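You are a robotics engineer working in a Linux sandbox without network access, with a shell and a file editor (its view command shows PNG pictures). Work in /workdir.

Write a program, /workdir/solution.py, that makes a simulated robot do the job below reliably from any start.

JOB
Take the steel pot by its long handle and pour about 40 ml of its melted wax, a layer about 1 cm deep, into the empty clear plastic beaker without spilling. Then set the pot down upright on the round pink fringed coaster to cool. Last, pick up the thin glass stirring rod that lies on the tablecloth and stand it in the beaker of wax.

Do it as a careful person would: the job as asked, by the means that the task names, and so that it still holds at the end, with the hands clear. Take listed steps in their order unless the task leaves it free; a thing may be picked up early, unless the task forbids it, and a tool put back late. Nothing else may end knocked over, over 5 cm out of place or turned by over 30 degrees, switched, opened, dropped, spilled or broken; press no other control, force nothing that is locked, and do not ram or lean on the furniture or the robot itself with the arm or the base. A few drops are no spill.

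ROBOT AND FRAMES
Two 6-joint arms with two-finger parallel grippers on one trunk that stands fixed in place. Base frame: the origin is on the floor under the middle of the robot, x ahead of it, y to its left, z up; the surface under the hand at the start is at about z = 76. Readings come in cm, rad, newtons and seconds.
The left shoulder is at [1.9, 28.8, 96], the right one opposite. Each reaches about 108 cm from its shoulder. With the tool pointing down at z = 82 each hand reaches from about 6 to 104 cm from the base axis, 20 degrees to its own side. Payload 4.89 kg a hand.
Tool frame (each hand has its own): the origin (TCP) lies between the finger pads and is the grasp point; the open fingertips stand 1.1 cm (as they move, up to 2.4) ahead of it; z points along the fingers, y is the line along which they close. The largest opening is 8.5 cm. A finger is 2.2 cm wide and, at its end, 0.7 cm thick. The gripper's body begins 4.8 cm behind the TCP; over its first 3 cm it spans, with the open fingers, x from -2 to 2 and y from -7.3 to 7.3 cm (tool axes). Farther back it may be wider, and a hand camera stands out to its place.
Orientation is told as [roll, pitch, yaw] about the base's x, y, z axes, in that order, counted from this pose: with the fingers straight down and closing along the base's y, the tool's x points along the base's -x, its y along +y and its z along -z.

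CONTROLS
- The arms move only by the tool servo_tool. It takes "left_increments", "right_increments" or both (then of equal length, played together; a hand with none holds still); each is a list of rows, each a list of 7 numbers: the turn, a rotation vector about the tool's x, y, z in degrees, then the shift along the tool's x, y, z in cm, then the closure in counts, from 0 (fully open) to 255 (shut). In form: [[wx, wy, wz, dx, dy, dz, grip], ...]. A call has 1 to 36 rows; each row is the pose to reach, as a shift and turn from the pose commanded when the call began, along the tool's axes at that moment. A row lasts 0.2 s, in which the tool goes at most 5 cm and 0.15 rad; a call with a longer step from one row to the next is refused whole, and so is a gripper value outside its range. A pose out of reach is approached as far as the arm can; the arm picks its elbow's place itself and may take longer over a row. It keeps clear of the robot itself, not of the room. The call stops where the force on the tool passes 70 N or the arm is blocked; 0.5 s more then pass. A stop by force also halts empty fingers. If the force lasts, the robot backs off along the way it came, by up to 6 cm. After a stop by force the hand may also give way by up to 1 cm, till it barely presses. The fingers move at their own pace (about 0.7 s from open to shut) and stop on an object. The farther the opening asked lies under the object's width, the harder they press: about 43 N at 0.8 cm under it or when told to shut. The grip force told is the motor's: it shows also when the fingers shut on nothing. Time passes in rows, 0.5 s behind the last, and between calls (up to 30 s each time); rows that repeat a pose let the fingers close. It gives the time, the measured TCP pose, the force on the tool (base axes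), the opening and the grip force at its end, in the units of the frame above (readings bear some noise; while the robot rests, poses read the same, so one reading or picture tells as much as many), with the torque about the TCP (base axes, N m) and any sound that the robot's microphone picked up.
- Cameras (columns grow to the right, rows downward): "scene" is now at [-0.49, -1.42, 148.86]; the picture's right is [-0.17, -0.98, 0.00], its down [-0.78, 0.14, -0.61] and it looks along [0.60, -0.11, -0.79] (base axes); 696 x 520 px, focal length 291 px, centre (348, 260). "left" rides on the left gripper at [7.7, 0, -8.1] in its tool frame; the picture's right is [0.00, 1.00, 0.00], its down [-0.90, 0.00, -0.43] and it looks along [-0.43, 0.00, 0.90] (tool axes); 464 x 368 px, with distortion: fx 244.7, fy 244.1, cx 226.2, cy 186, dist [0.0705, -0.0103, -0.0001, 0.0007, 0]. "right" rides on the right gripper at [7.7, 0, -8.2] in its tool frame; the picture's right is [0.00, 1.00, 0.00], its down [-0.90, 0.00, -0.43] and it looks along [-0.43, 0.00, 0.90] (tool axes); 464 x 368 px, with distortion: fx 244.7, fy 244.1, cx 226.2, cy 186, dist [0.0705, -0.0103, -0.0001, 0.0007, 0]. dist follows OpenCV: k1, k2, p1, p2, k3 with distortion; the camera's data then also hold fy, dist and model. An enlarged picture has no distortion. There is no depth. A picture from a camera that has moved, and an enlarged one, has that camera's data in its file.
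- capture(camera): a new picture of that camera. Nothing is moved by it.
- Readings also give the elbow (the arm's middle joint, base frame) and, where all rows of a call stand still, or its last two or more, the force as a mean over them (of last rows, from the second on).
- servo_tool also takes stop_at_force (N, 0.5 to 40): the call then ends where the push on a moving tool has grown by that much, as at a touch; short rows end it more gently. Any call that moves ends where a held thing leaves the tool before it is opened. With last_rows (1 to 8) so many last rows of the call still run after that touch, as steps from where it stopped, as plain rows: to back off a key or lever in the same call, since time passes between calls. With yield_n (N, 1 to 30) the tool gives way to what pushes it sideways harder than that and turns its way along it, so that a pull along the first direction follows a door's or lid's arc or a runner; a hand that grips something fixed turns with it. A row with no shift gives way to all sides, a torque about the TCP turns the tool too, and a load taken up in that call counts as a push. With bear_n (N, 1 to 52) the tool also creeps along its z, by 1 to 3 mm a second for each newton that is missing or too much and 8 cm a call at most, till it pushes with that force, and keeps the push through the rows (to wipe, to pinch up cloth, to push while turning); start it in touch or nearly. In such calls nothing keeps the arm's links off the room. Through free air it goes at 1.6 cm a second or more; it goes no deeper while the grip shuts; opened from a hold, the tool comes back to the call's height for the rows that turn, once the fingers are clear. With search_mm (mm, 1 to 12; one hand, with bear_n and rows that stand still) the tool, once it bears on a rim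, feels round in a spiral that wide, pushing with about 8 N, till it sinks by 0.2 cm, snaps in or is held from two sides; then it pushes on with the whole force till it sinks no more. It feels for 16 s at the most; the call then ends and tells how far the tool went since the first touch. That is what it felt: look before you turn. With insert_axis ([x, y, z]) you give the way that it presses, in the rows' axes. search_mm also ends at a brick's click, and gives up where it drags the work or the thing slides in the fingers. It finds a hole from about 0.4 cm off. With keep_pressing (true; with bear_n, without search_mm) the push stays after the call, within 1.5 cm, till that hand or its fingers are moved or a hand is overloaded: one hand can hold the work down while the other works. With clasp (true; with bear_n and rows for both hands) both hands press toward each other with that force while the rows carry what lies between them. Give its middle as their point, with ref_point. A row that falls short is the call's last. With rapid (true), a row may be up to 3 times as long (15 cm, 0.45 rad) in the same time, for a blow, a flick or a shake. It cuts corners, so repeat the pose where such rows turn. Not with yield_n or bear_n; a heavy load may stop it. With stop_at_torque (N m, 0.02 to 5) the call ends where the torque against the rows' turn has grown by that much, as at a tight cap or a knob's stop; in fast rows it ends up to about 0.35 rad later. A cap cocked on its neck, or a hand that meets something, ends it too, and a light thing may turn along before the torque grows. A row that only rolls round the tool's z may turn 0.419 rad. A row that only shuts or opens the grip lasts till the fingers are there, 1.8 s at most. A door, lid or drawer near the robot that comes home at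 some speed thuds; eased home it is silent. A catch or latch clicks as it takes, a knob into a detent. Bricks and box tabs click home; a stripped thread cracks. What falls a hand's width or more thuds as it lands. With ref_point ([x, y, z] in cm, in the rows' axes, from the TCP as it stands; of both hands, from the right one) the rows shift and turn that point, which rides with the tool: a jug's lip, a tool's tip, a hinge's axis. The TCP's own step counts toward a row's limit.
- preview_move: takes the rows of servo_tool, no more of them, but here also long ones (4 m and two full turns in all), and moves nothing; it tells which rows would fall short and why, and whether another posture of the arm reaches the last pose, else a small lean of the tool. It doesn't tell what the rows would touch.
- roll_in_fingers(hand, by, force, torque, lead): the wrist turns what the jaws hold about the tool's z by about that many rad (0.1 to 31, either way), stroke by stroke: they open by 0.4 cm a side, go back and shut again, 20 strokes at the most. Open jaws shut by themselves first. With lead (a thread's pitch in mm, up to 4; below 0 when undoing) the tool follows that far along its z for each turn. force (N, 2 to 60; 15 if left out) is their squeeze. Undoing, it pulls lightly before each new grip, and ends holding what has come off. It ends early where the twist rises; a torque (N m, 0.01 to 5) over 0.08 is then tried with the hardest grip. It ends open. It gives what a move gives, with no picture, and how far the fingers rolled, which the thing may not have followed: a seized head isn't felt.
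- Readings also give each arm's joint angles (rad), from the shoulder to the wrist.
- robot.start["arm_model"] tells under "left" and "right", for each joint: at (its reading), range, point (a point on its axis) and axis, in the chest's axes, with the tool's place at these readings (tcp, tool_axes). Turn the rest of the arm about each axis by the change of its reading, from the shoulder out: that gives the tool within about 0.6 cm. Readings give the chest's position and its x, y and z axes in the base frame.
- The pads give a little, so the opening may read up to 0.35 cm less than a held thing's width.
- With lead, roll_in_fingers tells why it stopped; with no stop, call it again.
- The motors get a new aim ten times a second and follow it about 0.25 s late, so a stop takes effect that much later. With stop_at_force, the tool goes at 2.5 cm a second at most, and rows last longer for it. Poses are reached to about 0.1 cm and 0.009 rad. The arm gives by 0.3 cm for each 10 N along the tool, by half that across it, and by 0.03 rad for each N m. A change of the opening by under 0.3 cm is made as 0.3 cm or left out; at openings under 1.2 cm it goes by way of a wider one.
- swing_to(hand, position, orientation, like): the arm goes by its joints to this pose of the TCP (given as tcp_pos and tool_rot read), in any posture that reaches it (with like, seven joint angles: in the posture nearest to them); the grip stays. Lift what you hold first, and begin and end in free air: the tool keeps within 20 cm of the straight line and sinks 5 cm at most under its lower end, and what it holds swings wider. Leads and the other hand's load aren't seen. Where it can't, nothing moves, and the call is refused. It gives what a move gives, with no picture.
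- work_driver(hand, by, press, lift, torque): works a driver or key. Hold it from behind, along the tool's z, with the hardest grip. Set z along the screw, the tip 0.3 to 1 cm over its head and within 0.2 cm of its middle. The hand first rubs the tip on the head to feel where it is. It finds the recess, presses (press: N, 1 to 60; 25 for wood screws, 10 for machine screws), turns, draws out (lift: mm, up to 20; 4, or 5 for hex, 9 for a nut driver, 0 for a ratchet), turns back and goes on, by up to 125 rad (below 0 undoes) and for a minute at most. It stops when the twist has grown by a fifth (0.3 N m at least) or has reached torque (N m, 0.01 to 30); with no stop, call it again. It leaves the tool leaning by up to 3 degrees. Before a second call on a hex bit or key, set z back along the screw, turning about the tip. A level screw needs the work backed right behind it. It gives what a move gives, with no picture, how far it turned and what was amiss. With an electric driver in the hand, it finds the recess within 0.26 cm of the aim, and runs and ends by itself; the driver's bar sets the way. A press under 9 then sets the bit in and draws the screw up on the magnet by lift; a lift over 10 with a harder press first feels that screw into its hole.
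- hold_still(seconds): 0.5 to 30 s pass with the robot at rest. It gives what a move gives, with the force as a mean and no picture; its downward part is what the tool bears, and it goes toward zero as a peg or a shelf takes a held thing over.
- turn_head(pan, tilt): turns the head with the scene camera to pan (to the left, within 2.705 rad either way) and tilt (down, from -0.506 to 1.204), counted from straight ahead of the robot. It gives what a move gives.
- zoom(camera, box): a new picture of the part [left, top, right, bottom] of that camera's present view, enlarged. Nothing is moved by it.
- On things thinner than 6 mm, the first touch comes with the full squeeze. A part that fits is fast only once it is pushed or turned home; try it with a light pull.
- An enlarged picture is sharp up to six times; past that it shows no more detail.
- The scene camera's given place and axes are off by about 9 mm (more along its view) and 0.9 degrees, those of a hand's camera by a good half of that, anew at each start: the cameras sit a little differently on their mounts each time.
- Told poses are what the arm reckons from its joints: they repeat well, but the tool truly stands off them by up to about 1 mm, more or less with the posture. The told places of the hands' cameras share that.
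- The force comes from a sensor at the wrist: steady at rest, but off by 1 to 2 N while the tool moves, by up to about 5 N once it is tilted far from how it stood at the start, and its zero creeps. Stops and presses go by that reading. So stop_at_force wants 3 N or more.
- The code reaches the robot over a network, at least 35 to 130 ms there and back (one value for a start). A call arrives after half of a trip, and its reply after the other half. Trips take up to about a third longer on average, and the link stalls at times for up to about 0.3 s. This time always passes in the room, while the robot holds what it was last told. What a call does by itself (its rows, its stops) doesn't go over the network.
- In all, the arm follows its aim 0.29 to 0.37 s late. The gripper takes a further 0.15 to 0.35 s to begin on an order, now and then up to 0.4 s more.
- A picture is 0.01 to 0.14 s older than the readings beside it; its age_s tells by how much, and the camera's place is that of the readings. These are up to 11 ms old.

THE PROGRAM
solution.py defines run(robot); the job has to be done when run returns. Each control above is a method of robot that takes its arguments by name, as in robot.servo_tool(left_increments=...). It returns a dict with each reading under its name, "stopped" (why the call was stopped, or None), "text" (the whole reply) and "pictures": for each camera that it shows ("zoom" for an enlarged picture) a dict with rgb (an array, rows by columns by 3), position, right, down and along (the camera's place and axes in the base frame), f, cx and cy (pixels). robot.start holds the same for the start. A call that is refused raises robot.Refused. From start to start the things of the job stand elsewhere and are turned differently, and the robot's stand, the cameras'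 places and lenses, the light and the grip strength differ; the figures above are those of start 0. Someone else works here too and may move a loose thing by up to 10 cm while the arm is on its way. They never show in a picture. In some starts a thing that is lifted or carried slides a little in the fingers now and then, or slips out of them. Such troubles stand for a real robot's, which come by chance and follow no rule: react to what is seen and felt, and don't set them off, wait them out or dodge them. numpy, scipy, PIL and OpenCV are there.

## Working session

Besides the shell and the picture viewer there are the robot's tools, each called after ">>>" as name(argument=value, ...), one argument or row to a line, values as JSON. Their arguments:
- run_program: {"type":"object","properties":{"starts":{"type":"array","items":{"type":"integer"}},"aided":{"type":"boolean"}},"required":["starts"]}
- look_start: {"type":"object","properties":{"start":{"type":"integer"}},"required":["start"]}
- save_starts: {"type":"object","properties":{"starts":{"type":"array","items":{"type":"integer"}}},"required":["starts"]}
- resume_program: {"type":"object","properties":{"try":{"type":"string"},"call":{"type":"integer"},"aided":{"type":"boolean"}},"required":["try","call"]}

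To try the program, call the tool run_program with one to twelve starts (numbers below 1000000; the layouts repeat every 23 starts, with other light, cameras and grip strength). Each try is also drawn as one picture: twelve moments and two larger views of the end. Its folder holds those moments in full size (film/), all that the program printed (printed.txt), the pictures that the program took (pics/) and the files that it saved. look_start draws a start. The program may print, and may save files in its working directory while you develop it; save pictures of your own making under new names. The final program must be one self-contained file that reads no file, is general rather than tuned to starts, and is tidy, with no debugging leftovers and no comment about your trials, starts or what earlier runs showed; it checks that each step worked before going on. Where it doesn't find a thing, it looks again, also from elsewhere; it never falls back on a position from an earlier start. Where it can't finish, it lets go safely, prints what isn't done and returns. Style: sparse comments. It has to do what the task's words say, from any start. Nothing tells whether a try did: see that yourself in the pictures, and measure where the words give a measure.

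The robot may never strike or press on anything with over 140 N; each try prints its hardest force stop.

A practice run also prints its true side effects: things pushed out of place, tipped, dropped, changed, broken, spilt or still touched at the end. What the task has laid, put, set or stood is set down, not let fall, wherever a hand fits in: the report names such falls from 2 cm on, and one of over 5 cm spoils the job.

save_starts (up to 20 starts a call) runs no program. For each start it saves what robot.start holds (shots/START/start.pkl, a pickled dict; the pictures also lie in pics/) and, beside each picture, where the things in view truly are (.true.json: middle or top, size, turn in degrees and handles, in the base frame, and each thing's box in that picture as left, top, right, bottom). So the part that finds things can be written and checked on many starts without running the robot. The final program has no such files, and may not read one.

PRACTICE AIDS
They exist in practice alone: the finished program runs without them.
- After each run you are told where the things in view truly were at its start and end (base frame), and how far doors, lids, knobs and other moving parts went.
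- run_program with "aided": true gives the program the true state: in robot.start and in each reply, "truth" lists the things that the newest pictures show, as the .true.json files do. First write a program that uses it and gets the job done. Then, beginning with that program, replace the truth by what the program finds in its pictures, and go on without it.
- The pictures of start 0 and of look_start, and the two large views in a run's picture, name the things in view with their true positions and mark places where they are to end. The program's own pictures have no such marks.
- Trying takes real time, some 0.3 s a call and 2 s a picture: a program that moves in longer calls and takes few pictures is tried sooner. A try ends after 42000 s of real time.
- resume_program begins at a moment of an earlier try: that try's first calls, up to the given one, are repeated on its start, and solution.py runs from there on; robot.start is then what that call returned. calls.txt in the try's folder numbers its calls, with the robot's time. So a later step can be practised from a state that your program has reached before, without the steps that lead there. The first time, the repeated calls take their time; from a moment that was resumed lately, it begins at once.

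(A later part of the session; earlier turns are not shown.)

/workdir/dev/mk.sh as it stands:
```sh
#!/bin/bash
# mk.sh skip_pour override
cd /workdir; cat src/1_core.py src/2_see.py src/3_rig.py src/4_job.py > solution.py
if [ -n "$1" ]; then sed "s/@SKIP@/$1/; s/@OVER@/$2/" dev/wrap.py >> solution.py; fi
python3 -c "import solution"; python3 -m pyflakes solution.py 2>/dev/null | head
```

```bash
cd /workdir && cat src/4_job.py
```

```text
# ---------------------------------------------------------------- the job

PARKED = {"left": shift(48, 42, 115) @ DOWN, "right": shift(48, -52, 112) @ DOWN}
FINDERS = {"pot": (find_pot, 0.48), "beaker": (find_beaker, 0.42), "coaster": (find_coaster, 0.045),
           "rod": (find_lying_rod, 0.4)}
HAND_AXIS = np.linspace(2 * Z, -30 * Z, 17)
FINGER_CORNERS = np.array([(x, 0, FINGERTIP) for x in (-1.1, 1.1)])
HANDLE_OPENING = 4.5
# One finger above the flat handle and one below. Its tail lies by the palm, which backs it when the pot is tilted.
HANDLE_GRASPS = [POT_HANDLE @ shift(along, across, 0) @ turn(Z, angle) @ LEVEL
                 for along, across, angle in ((-0.3, 0.65, 41), (-1.5, 0.1, 25))]
FIRST_TILT = 24
OVERHANG = 5.5
DEEP_GRASP = shift(5.0, 0, -0.2) @ turn(Z, 180) @ DOWN


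def handle_poses(pot, held, lean):
    """The tool holding a standing pot, and around its handle with open fingers.

    Near the table a level hand doesn't fit, so the hand leans and the pot rocks onto the far edge of its foot.
    """
    upright = pot @ inv(held)
    edge = frame(pot[:3, 3]) @ turn(Z, heading(upright[:3, 2])) @ shift(POT_FOOT, 0, 0)
    holding = edge @ turn(Y, lean) @ inv(edge) @ upright
    return holding, frame(upright[:3, 3] + min(lean / 10, 1.0) * Z, holding[:3, :3])


def drawn_back(tool, by):
    return frame(-by * unit(tool[:3, 2] * [1, 1, 0])) @ tool


def off_handle(tool, pot, sideways):
    """The tool drawn back, or moved square to the handle, till the fingertips are clear of it."""
    overlap = max(place(inv(pot) @ tool, FINGER_CORNERS)[:, 1].max() + 2.2, 0)
    way = pot[:3, 1] if sideways else unit(tool[:3, 2] * [1, 1, 0])
    return frame(-way * min(overlap / max(way @ pot[:3, 1], 0.1), 10)) @ tool


def way_to_edge(rod, pot, beaker, edge):
    """The corners of the rod's way to the table's edge beside the pot, and fingertip grasps for it, the best first.

    Each grasp comes with the hand's room at the start and the least room on the way.
    """
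    pot_parts = place(pot, np.r_[POT_BOWL, POT_WIRES, POT_HOOK])
    obstacles = np.r_[pot_parts, place(beaker, circle(BEAKER_OUTER, BEAKER_HEIGHT, 16))]
    flank = np.linspace([0, 2.1, 2.4], [0, 6.5, -5.5], 7)
    hand = np.concatenate([flank * [1, side, 1] + x * X for side in (1, -1) for x in (-2, 0, 2)]
                          + [circle(2.4, -6.5, 6) + 8 * X])
    depth, aside, _ = place(inv(edge), rod[:3, 3])
    aside = max(min(aside, place(inv(edge), pot_parts)[:, 1].min() - 11), -13)
    corners = [rod] + [edge @ shift(x, aside, ROD_RADIUS) for x in (depth, ROD_LENGTH / 2 - OVERHANG)]
    way = [pose for start, end in zip(corners, corners[1:]) for pose in line(start, end, 3)]

    def room(poses, points):
        return cdist(np.concatenate([place(pose, points) for pose in poses]), obstacles).min()

    def grasp_at(reach, lean):
        return shift(reach, 0, -ROD_RADIUS) @ turn(Y, lean) @ DOWN @ shift(1.1 * np.sign(lean), 0, -FINGERTIP)

    options = []
    for reach, lean in ((0, 0), (4, 0), (7, 0), (7, 12), (7, 24), (-4, 0), (-7, 0), (-7, -12), (-7, -24)):
        grasp = grasp_at(reach, lean)
        at_grasp = room([raised(rod, up) for up in (0, 1.5, 3)], place(grasp, hand))
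        on_way = min(room(way, place(grasp, hand)), room(way, ROD_AXIS) + 1)
        merit = min(at_grasp, 2.5) + 0.3 * min(on_way, 2.5) - abs(lean) / 40 - abs(reach) / 20
        options.append((merit, grasp, at_grasp, on_way))
    return corners[1:], [option[1:] for option in sorted(options, key=lambda option: -option[0])]


class Job:
    def __init__(self, robot):
        self.rig, self.table = Rig(robot), 76.0
        self.at = {}
        self.carried = self.held = self.home = self.plate = self.edge = None
        self.floor = []
        self.empty, self.depth, self.last_tilt = None, 0.0, 0

    def point(self, name):
        return self.at[name][:3, 3]

    # ------------------------------------------------------------ looking

    def survey(self):
        return [self.rig.zoom("scene", np.array([x, y, self.table]), radius)
                for x, y, radius in ((47, -25, 20), (47, 10, 20), (80, -18, 24), (80, 18, 24))]

    def get_ready(self):
        """Lines up the three cameras on the tablecloth's pattern, then finds the things."""
        rig = self.rig
        views = [rig.wide["left"], rig.wide["right"]]
        for hand in ("right", "left"):
            rig.move(hand, PARKED[hand])
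        rig.turn_head(-0.05, 0.85)
        scene = self.survey()
        aims = {"right": ((40, 15, 30), (25, -25, 0), (30, 70, 45)), "left": ((40, -30, 35), (26, -70, 15))}
        for spot in ([58, -14, self.table], [62, -22, self.table]):
            for hand in aims:
                for aim in aims[hand]:
                    rig.move(hand, rig.aimed(hand, np.array(spot), *aim))
                    views.append(rig.look(hand))
                rig.move(hand, PARKED[hand])
            result = calibrate(views + scene, (30, 88, -46, 16), self.table)
            if result:
                break
        else:
            raise Unfinished("the cameras could not be lined up")
        rig.fix, self.table = result
        self.find_table(scene)
        for name in ("pot", "coaster", "rod"):
            if not self.find(name, scene, WORK_AREA):
                self.search(name)
        self.search("beaker")
        self.plate = self.point("pot")

    def find_table(self, scene):
        rig = self.rig
        for spot in ([40, -27, self.table], [34, -24, self.table]):
            rig.move("right", rig.aimed("right", np.array(spot), 34, 150, 35))
            view = rig.look("right")
            rig.move("right", PARKED["right"])
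            self.edge, contrast = find_front_edge(view, spot)
            if contrast > 0.3:
                self.floor = floor_strips(scene + [view], self.edge)
                return
        raise Unfinished("the table's edge was not found")

    def past_pot(self, views):
        return [view.without([place(self.at["pot"], part) for part in (POT_BOWL, POT_WIRES)]) for view in views]

    def best_match(self, name, views, box):
        return FINDERS[name][0](views if name == "pot" else self.past_pot(views), box, self.table, self.floor)

    def accept(self, name, pose, score):
        if score > FINDERS[name][1]:
            self.at[name] = pose
        return score > FINDERS[name][1]

    def find(self, name, views, box):
        """Looks for the thing in the box, and notes its pose if it is there."""
        return self.accept(name, *self.best_match(name, views, box))

    def search(self, name):
        """Looks over the whole table, part by part, with the head's and the left hand's camera."""
        for swing in (0, 20):
            matches = []
            for x, y in ((82, 17), (80, -22), (46, 6), (46, -28)):
                spot = np.array([x, y, self.table])
                self.watch(np.maximum(spot, [0, -12, 0]), distance=54, swing=swing)
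                views = [self.rig.zoom(camera, spot, 26) for camera in ("scene", "left")]
                matches.append(self.best_match(name, views, box_around(spot, 20)))
            if self.accept(name, *max(matches, key=lambda match: match[1])):
                return
        raise Unfinished(f"the {name} was not found")

    def watch(self, point, distance=42, slant=40, swing=0):
        """Points the left hand's camera at the point, from the left."""
        rig = self.rig
        pose = rig.aimed("left", point, distance, heading(point - [40, 75, 0]) + swing, slant)
        rig.travel("left", pose, self.table + 26, exact=False)

    def watch_beaker(self):
        self.watch(self.point("beaker") + 13 * Z, distance=27, slant=80, swing=10)

    def near(self, name, camera):
        middle = self.point(name) + (3 * Z if name in ("pot", "beaker") else 0)
        views = [self.rig.zoom(one, middle, 17) for one in ("scene", camera)]
        if name == "rod" and self.accept(name, *fit_lying_rod(self.past_pot(views), self.at["rod"])):
            return True
        return self.find(name, views, box_around(middle, 11.5))

    def shifted(self, name, camera="left", may_be_hidden=False):
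        """Finds the thing anew and tells how far it has moved since it was last seen."""
        marks = {"pot": POT_WIRES, "rod": ROD_AXIS[[0, -1]]}.get(name, np.zeros((1, 3)))
        before = place(self.at[name], marks)
        if not self.near(name, camera) and not may_be_hidden:
            self.make_room()
            if not self.near(name, camera):
                self.search(name)
            return np.inf
        now = place(self.at[name], marks)
        return min(norm((order - before)[:, :2], axis=1).max() for order in (now, now[::-1]))

    # ------------------------------------------------------------ carrying

    def check_grip(self):
        if self.rig.width("right") < 0.2:
            name, self.carried = self.carried, None
            raise Slipped(f"the {name} slipped out of the fingers")

    def carry(self, poses, step=None, **options):
        """Moves the carried thing to a pose, or through a list of them."""
        rig = self.rig
        tools = np.array(poses) @ inv(self.held)
        arrived = rig.try_move("right", tools, step, **options) if step else rig.follow("right", tools, **options)
        self.at[self.carried] = rig.tool("right") @ self.held
        self.check_grip()
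        if not arrived and not options and norm(rig.tool("right")[:3, 3] - tools.reshape(-1, 4, 4)[-1, :3, 3]) > 1:
            raise rig.shortfall("right")
        return arrived

    def track(self, slack=0.0):
        """Measures how the carried thing sits in the fingers. Returns whether it was seen there."""
        rig, name = self.rig, self.carried
        tool = rig.tool("right")
        guess = self.at[name] = tool @ self.held
        middle, radius = (place(guess, np.array([-4, 0, 4])), 14) if name == "pot" else (guess[:3, 3], 10)
        views = [rig.zoom(camera, middle, radius) for camera in ("scene", "left")]
        pose, score = (fit_held_pot if name == "pot" else fit_held_rod)(views, tool, self.held)
        if score > 0.36 and norm(place(pose, POT_LIP) - place(guess, POT_LIP)) > slack:
            self.at[name], self.held = pose, inv(tool) @ pose
        return score > 0.36

    def carrying_height(self):
        return self.table + SLICE_HEIGHT + BEAKER_HEIGHT + 3

    def make_room(self):
        """Takes the right hand up and out of the cameras' way."""
        rig = self.rig
        if self.carried is None and rig.wrist_over():
            self.leave_handle()
        tool = rig.tool("right")
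        tool = at_height(tool, max(tool[2, 3], self.table + 24))
        rig.move("right", tool, 2)
        rig.try_move("right", shift(0, -6, 0) @ tool, 2)
        if self.carried:
            self.at[self.carried] = rig.tool("right") @ self.held

    def stand_back(self):
        """Brings the empty right hand to its own side, pointing down."""
        rig, height = self.rig, self.table + 32
        if rig.wrist_over():
            self.leave_handle()
            rig.try_move("right", at_height(rig.tool("right"), height - 6), 3)
            rig.try_move("right", frame([56, -18, height], rig.tool("right")[:3, :3]))
            rig.turn_wrist(frame([52, -34, height]) @ DOWN, over=False)
        rig.travel("right", PARKED["right"], height - 6)

    # ------------------------------------------------------------ the pot

    def lean_at(self, pot):
        return 10 if pot[2, 3] < self.table + 3 else 0

    def leave_handle(self):
        """Opens the fingers and takes them off the handle, if they are around it."""
        rig, pot = self.rig, self.at["pot"]
        rig.grip["right"] = closure(HANDLE_OPENING)
        if norm((rig.tool("right") - pot @ POT_HANDLE)[:3, 3]) < 7:
            back, aside = (off_handle(rig.tool("right"), pot, sideways) for sideways in (False, True))
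            rig.move("right", back if rig.reaches("right", [back]) else aside, 1.2)

    def reach_for_handle(self):
        """Brings the open fingers around the handle. Returns the grasp, or None if the pot is no longer there."""
        rig = self.rig
        self.watch(place(self.at["pot"], np.array([-7, 0, 6])))
        self.shifted("pot")
        grasp = max(HANDLE_GRASPS, key=lambda grasp: min(
            8.5, gap(place(self.at["pot"] @ grasp, HAND_AXIS), self.point("beaker"))))
        held, lean = inv(grasp), self.lean_at(self.at["pot"])
        before = drawn_back(handle_poses(self.at["pot"], held, lean)[1], 9.5)
        rig.grip["right"] = closure(HANDLE_OPENING)
        rig.turn_wrist(at_height(drawn_back(before, 8), self.table + 27), over=True)
        rig.travel("right", before, self.table + 20, exact=False)
        if self.shifted("pot") < 1.0:
            around = handle_poses(self.at["pot"], held, lean)[1]
            rig.try_move("right", drawn_back(around, 6.5), 1.5, stop_at_force=8)
            if rig.try_move("right", around, 1.0, stop_at_force=6) and self.shifted("pot") < 0.6:
                return held
        return None

    def take_pot(self):
        rig = self.rig
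        for _ in range(5):
            held = self.reach_for_handle()
            if held is not None:
                home = self.at["pot"]
                holding, around = handle_poses(home, held, self.lean_at(home))
                rig.grip_along("right", holding, 1.7)
                if rig.pinch("right", 0.25, 0.65):
                    self.carried, self.held, self.home = "pot", held, home
                    self.carry(raised(holding @ held, 2), 0.6)
                    if self.track():
                        self.carry(at_height(home, self.carrying_height()), 1.2)
                        return
                    self.carry(holding @ held, 0.6, stop_at_force=6)
                    self.carried, self.at["pot"] = None, home
                rig.grip_along("right", around, HANDLE_OPENING)
            self.make_room()
        raise Unfinished("the pot's handle could not be gripped")

    def handle_is_secure(self):
        """Whether the handle has room left to slide between the pads."""
        along, across, _ = place(inv(self.held @ POT_HANDLE), 0.5 * Z)
        return -0.35 < across < 2.1 and -4 < along < 2.5

    def release_pot(self, pot, lean):
        rig = self.rig
        holding, around = handle_poses(pot, self.held, lean)
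        self.carry(raised(holding @ self.held, 0.8), 0.8)
        self.carry(raised(holding @ self.held, -0.1), 0.25, stop_at_force=5)
        rig.grip_along("right", around, HANDLE_OPENING)
        self.carried, self.at["pot"] = None, pot
        self.make_room()

    def put_pot_back(self):
        upright = frame(self.point("pot")) @ turn(Z, heading(self.at["pot"][:3, 0]))
        self.carry(at_height(upright, max(upright[2, 3], self.carrying_height())), 1.2)
        self.watch(place(self.home, np.array([-7, 0, 6])))
        self.carry(at_height(self.home, self.carrying_height()), 1.5)
        self.track()
        self.release_pot(self.home, self.lean_at(self.home))

    # ------------------------------------------------------------ pouring

    def pouring(self, tilt):
        """The pot's pose at this tilt, its lip over the beaker and as low as it clears the rim."""
        beaker, facing, clearance = self.point("beaker"), turn(Z, -10), 2.0
        pose = facing @ turn(X, -tilt)
        pose = frame(beaker + place(facing, -0.6 * Y) - place(pose, POT_LIP)) @ pose
        bowl = place(pose, POT_BOWL)
        aside = np.maximum(norm((bowl - beaker)[:, :2], axis=1) - BEAKER_OUTER, 0)
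        over_rim = beaker[2] + BEAKER_HEIGHT + np.sqrt(np.maximum(clearance ** 2 - aside ** 2, 0))
        lowest = np.where(aside < clearance, over_rim, self.table + 6)
        return raised(pose, (lowest - bowl[:, 2]).max())

    def tilt_pot(self, start, end, step):
        tilts = np.linspace(start, end, max(3, int(np.ceil(abs(end - start) / step))) + 1)[1:]
        self.carry(line(self.at["pot"], self.pouring(start), 0.6) + [self.pouring(tilt) for tilt in tilts])

    def bring_pot_to_beaker(self):
        """Returns whether the pot is ready to be tilted."""
        self.watch(place(self.at["pot"], np.array([-7, 0, 6])), distance=46)
        self.carry(at_height(self.pouring(0), self.carrying_height()), 1.5)
        self.watch(self.point("beaker") + 6 * Z)
        if not (self.track() and self.handle_is_secure()):
            self.put_pot_back()
            return False
        if self.shifted("beaker") > 2:
            return False
        self.watch_beaker()
        return self.shifted("beaker") < 2

    def read_depth(self):
        """Returns whether the beaker is still in its place."""
        view = self.rig.zoom("left", self.point("beaker") + 4 * Z, 6)
        if outline_match([view], BEAKER_OUTLINE, self.at["beaker"], 0.08)[0] < 0.25:
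            return False
        walls = yellow_on_walls(view, self.point("beaker"))
        if self.empty is None:
            self.empty = walls
        self.depth = wax_depth(walls - self.empty)
        return True

    def pour(self):
        """Tilts a little at a time and reads the level after each step."""
        self.carry(self.pouring(0), 0.8)
        tilt, goal = 0, FIRST_TILT
        while goal < 90:
            self.tilt_pot(tilt, goal, 2)
            steady = self.track(slack=0.4) and self.handle_is_secure()
            tilt = tilt_of(self.at["pot"])
            if self.depth > 0.25:
                self.rig.rest(1.5)
            if not (self.read_depth() and steady) or self.depth > WAX_DEPTH - 0.13:
                break
            step = 2.0 if self.depth == 0 else np.clip(3.5 * (WAX_DEPTH - self.depth), 0.6, 1.5)
            goal = max(tilt + step, min(tilt + 8, self.last_tilt - 3))
        self.last_tilt = max(self.last_tilt, tilt)
        self.tilt_pot(tilt, tilt - 12, 3)
        self.rig.rest(2)
        self.read_depth()
        self.tilt_pot(tilt - 12, 0, 3)
        self.carry(at_height(self.at["pot"], self.carrying_height()), 1.2)

    def pour_wax(self):
        if not self.carried:
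            self.take_pot()
        if self.bring_pot_to_beaker():
            self.pour()
            print(f"The beaker holds about {self.depth / WAX_DEPTH * 40:.0f} ml of wax, {self.depth:.1f} cm deep.")
        return self.depth > WAX_DEPTH - 0.22

    # ------------------------------------------------------------ the coaster

    def on_coaster(self, yaw):
        """The pot's place: it rocks back a little when let go, and it leaves room for a rod close by."""
        way, distance = self.away_from_rod(self.point("coaster"))
        return frame(self.point("coaster") + 0.7 * way * (distance < 13)) @ turn(Z, yaw) @ shift(0.5, 0, 0)

    def can_stand(self, yaw, lean):
        pot = self.on_coaster(yaw)
        holding, around = handle_poses(pot, self.held, lean)
        clear = off_handle(around, pot, sideways=True)
        return self.rig.has_room("right", [at_height(holding, self.table + 19), holding, around, clear,
                                           at_height(clear, self.table + 24)])

    def standing_place(self):
        """A heading of the pot and a lean of the hand that the arm reaches, clear of the other things."""
        def merit(yaw):
            pot = self.on_coaster(yaw)
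            parts = np.r_[place(pot, np.r_[POT_WIRES, POT_HOOK]), place(pot @ inv(self.held), HAND_AXIS)]
            room = min(gap(parts, self.point("beaker")) - BEAKER_OUTER, gap(parts, self.plate) - 7, 5)
            _, grasps = way_to_edge(self.rod_along(self.edge[:3, 0]), pot, self.at["beaker"], self.edge)
            at_rod, on_way = np.minimum(grasps[0][1:], 2.5)
            return 3 * room + 3 * at_rod + on_way - abs(yaw + 10) / 15

        merits = {yaw: merit(yaw) for yaw in range(-70, 101, 10)}
        options = [(yaw, lean) for yaw in merits for lean in (10, 16, 22)]
        for yaw, lean in sorted(options, key=lambda option: option[1] / 3 - merits[option[0]]):
            if self.can_stand(yaw, lean):
                return yaw, lean
        raise Unfinished("the coaster is out of reach")

    def watch_coaster(self):
        self.watch(self.point("coaster") + 4 * Z, distance=46, slant=54)

    def pot_on_coaster(self):
        """The pot hides a coaster that it stands on, so one that is seen has been moved away."""
        self.watch_coaster()
        self.shifted("pot")
        self.near("coaster", "left")
        return gap(self.point("pot"), self.point("coaster")) < 2.0 and self.point("pot")[2] < self.table + 1.2

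    def set_pot_on_coaster(self):
        if not self.carried:
            self.take_pot()
        self.carry(at_height(self.at["pot"], self.carrying_height()), 1.5)
        self.watch_coaster()
        self.shifted("coaster")
        yaw, lean = self.standing_place()
        for height, low in ((self.carrying_height() - self.table, False), (4, True)):
            holding = handle_poses(self.on_coaster(yaw), self.held, lean)[0]
            self.carry(raised(holding @ self.held, height), 1.5)
            self.track()
            if self.shifted("coaster", may_be_hidden=low) > 1.5 or not self.can_stand(yaw, lean):
                return False
        self.release_pot(self.on_coaster(yaw), lean)
        self.stand_back()
        return self.pot_on_coaster()

    # ------------------------------------------------------------ the rod

    def away_from_rod(self, point):
        """The level direction from the rod to the point, and their distance."""
        ways = (point - place(self.at["rod"], ROD_AXIS)) * [1, 1, 0]
        way = ways[norm(ways, axis=1).argmin()]
        return unit(way), norm(way)

    def rod_along(self, direction):
        """The lying rod's pose, with its x this way."""
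        return max((self.at["rod"], self.at["rod"] @ turn(Z, 180)), key=lambda rod: rod[:3, 0] @ direction)

    def look_at_rod(self):
        rig = self.rig
        rig.grip["right"] = OPEN
        for _ in range(3):
            rig.travel("right", frame(self.point("rod") + [6, 0, 20]) @ turn(Z, 20) @ DOWN, self.table + 20)
            if self.shifted("rod", "right") < 3:
                return

    def let_go_of_rod(self):
        rod = self.at["rod"]
        self.carried = None
        self.at["rod"] = frame([*rod[:2, 3], self.table + ROD_RADIUS]) @ turn(Z, heading(rod[:3, 0]))
        self.rig.set_grip("right", closure(2.6))
        self.rig.move("right", self.rig.tool("right") @ shift(0, 0, -8), 1.5)

    def lay_rod_down(self, rod):
        self.carry(raised(rod, 0.6), 1, stop_at_force=5)
        self.carry(raised(rod, 0.05), 0.1, stop_at_force=3)
        self.let_go_of_rod()

    def draw_rod_to_edge(self):
        """Lying flat, the rod can only be nipped with the fingertips; over the edge, the pads get around it."""
        rig = self.rig
        rod = self.rod_along(self.edge[:3, 0])
        way, grasps = way_to_edge(rod, self.at["pot"], self.at["beaker"], self.edge)
        grasp, at_grasp, on_way = next((one for one in grasps if rig.has_room("right", [rod @ one[0]])), grasps[0])
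        for _ in range(4):
            if not rig.has_room("right", [way[-1] @ grasp]):
                way[-1] = way[-1] @ shift(3, 0, 0)
        rig.grip["right"] = closure(2.2)
        for height in (14, 6):
            rig.move("right", raised(rod @ grasp, height), 3)
            if self.shifted("rod", "right") > 1.5:
                return
            rod = self.rod_along(rod[:3, 0])
        rig.move("right", raised(rod @ grasp, 3), 1.5)
        if rig.try_move("right", raised(rod @ grasp, 0.6), 1.0, stop_at_force=6):
            rig.try_move("right", raised(rod @ grasp, -0.7), 0.1, stop_at_force=3)
            if rig.pinch("right", 0.2, 0.8):
                self.carried, self.held, self.home = "rod", inv(rig.tool("right")) @ rod, way[-1]
                lift = 1.5 if on_way > min(at_grasp - 0.3, 1.2) else 9
                for corner in [rod] + way:
                    self.carry(raised(corner, lift), 1.2)
                self.lay_rod_down(way[-1])
                return
        self.let_go_of_rod()

    def rod_overhangs(self):
        """Whether the fingers can go down around the rod's end, clear of the table and the pot."""
        tool = self.rod_along(-self.edge[:3, 0]) @ DEEP_GRASP
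        fingers = np.array([(x, y, 0) for x in (-1.1, 1.1) for y in (-3, 3)])
        pot = place(self.at["pot"], np.r_[POT_BOWL, POT_WIRES])
        return place(inv(self.edge) @ tool, fingers)[:, 0].max() < -0.4 and gap(pot, tool[:3, 3]) > 8

    def grip_rod_end(self):
        rig = self.rig
        rod = self.rod_along(-self.edge[:3, 0])
        rig.move("right", raised(frame(rod[:3, 3] + 3 * self.edge[:3, 0], (rod @ DEEP_GRASP)[:3, :3]), 14), 3)
        if self.shifted("rod", "right") > 1.5 or not self.rod_overhangs():
            return
        rod = self.rod_along(-self.edge[:3, 0])
        rig.grip["right"] = closure(3.6)
        rig.move("right", raised(rod @ DEEP_GRASP, 5), 3)
        rig.move("right", raised(rod @ DEEP_GRASP, 3), 1)
        if rig.try_move("right", rod @ DEEP_GRASP, 0.25, stop_at_force=4) and rig.pinch("right", 0.2, 0.8):
            self.carried, self.held, self.home = "rod", inv(rig.tool("right")) @ rod, rod
            self.carry(raised(rod, 3.6), 1)
            self.carry(raised(rod, 4) @ shift(-8, 0, 0), 2)
        else:
            self.let_go_of_rod()

    def take_rod(self):
        for _ in range(8):
            self.look_at_rod()
            if self.rod_overhangs():
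                self.grip_rod_end()
            else:
                self.draw_rod_to_edge()
            if self.carried:
                return
        raise Unfinished("the rod could not be gripped")

    def put_rod_back(self):
        if self.point("rod")[2] < self.table + 3:
            self.lay_rod_down(at_height(self.at["rod"], self.table + ROD_RADIUS))
            return
        self.carry(at_height(self.at["rod"], max(self.point("rod")[2], self.table + 22)), 2)
        self.carry(raised(self.home, 14), 3)
        self.carry(raised(self.home, 4), 2)
        self.lay_rod_down(self.home)

    def leaning(self, across, lean, height):
        """The rod's pose with its tip this far across the beaker and above its floor."""
        return self.at["beaker"] @ turn(Z, 40) @ shift(across, 0, BEAKER_FLOOR + ROD_RADIUS + height) \
            @ turn(Y, lean - 90) @ shift(ROD_LENGTH / 2, 0, 0)

    def bring_rod_to_beaker(self):
        """Returns whether the rod's tip hangs over the beaker's middle."""
        above = BEAKER_HEIGHT + 3.5
        self.carry(raised(self.at["rod"], 9), 2)
        self.carry(frame(self.point("beaker") + [-18, -14, 14]) @ turn(Z, 90), 3)
        self.carry(frame([-10, -8, 0]) @ self.leaning(0, 22, above), 3)
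        for _ in range(5):
            self.carry(self.leaning(0, 22, above), 2)
            before = self.held
            seen = self.track()
            if self.shifted("beaker") > 2:
                self.watch_beaker()
            elif seen and norm((before - self.held)[:3, 3]) < 0.5:
                self.carry(self.leaning(0, 22, above), 1)
                return True
        return False

    def lower_rod(self):
        self.carry(self.leaning(-0.6, 22, 6), 1.2, stop_at_force=5)
        self.track()
        self.carry(self.leaning(-1.5, 24, 3), 0.8, stop_at_force=4)
        self.carry(self.leaning(-2.1, 27, 0.2), 0.15, stop_at_force=3)
        self.let_go_of_rod()

    def rod_in_beaker(self):
        self.watch_beaker()
        self.shifted("beaker")
        views = [self.rig.zoom(camera, self.point("beaker") + 7 * Z, 10) for camera in ("scene", "left")]
        return find_standing_rod(views, self.at["beaker"])[1] > 0.35

    def stand_rod(self):
        self.watch_beaker()
        self.shifted("beaker")
        try:
            self.take_rod()
            if self.bring_rod_to_beaker():
                self.lower_rod()
            else:
                self.put_rod_back()
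        except (Slipped, OutOfReach) as trouble:
            print(f"Trouble: {trouble}.")
            if self.carried:
                self.put_rod_back()
            else:
                self.let_go_of_rod()
        if gap(self.point("rod"), self.point("beaker")) > 15:
            return False
        self.stand_back()
        if self.rod_in_beaker():
            return True
        self.search("rod")
        return False

    # ------------------------------------------------------------ the whole

    def achieve(self, step):
        """Repeats the step till it finds its work done."""
        for _ in range(7):
            try:
                if step():
                    return
            except Slipped as slip:
                print(f"Trouble: {slip}.")
                self.make_room()
        raise Unfinished("it failed time and again")

    def finish(self):
        """Sets down what is still carried and takes the hands away."""
        if self.carried == "pot":
            self.put_pot_back()
        elif self.carried == "rod":
            self.put_rod_back()
        self.rig.travel("left", PARKED["left"], self.table + 26, exact=False)
        self.stand_back()


def run(robot):
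    job = Job(robot)
    steps = [("pour the wax", job.pour_wax), ("set the pot on the coaster", job.set_pot_on_coaster),
             ("stand the rod in the beaker", job.stand_rod),
             ("see that the pot is still on the coaster", lambda: job.pot_on_coaster() or job.set_pot_on_coaster())]
    try:
        job.get_ready()
        while steps:
            job.achieve(steps[0][1])
            steps.pop(0)
    except (Unfinished, robot.Refused) as trouble:
        print(f"Not done: {', '.join(name for name, _ in steps)}. Stopped because {trouble}.")
    try:
        job.finish()
    except (Unfinished, robot.Refused) as trouble:
        print(f"The hands are not put away: {trouble}.")
```

```bash
cd /workdir && echo >> src/2_see.py && dev/mk.sh && grep -n -B3 -A3 -- "---- the robot" solution.py && grep -n "truth\|open(\|pickle\|save" solution.py; python3 -c "
for n in range(100,124): print(n, n%23, end=' | ')"; cp solution.py /workdir/src/solution_v1.py.bak
```

```text
579-    return max(wax_edge(far[:, ::-1], heights[::-1]) - wax_edge(near[:, heights < 1.2], heights) - meniscus, 0.0)
580-
581-
582:# ---------------------------------------------------------------- the robot
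583-
584-class Rig:
585-    """The robot's controls, in poses and views."""
100 8 | 101 9 | 102 10 | 103 11 | 104 12 | 105 13 | 106 14 | 107 15 | 108 16 | 109 17 | 110 18 | 111 19 | 112 20 | 113 21 | 114 22 | 115 0 | 116 1 | 117 2 | 118 3 | 119 4 | 120 5 | 121 6 | 122 7 | 123 8 | 
```

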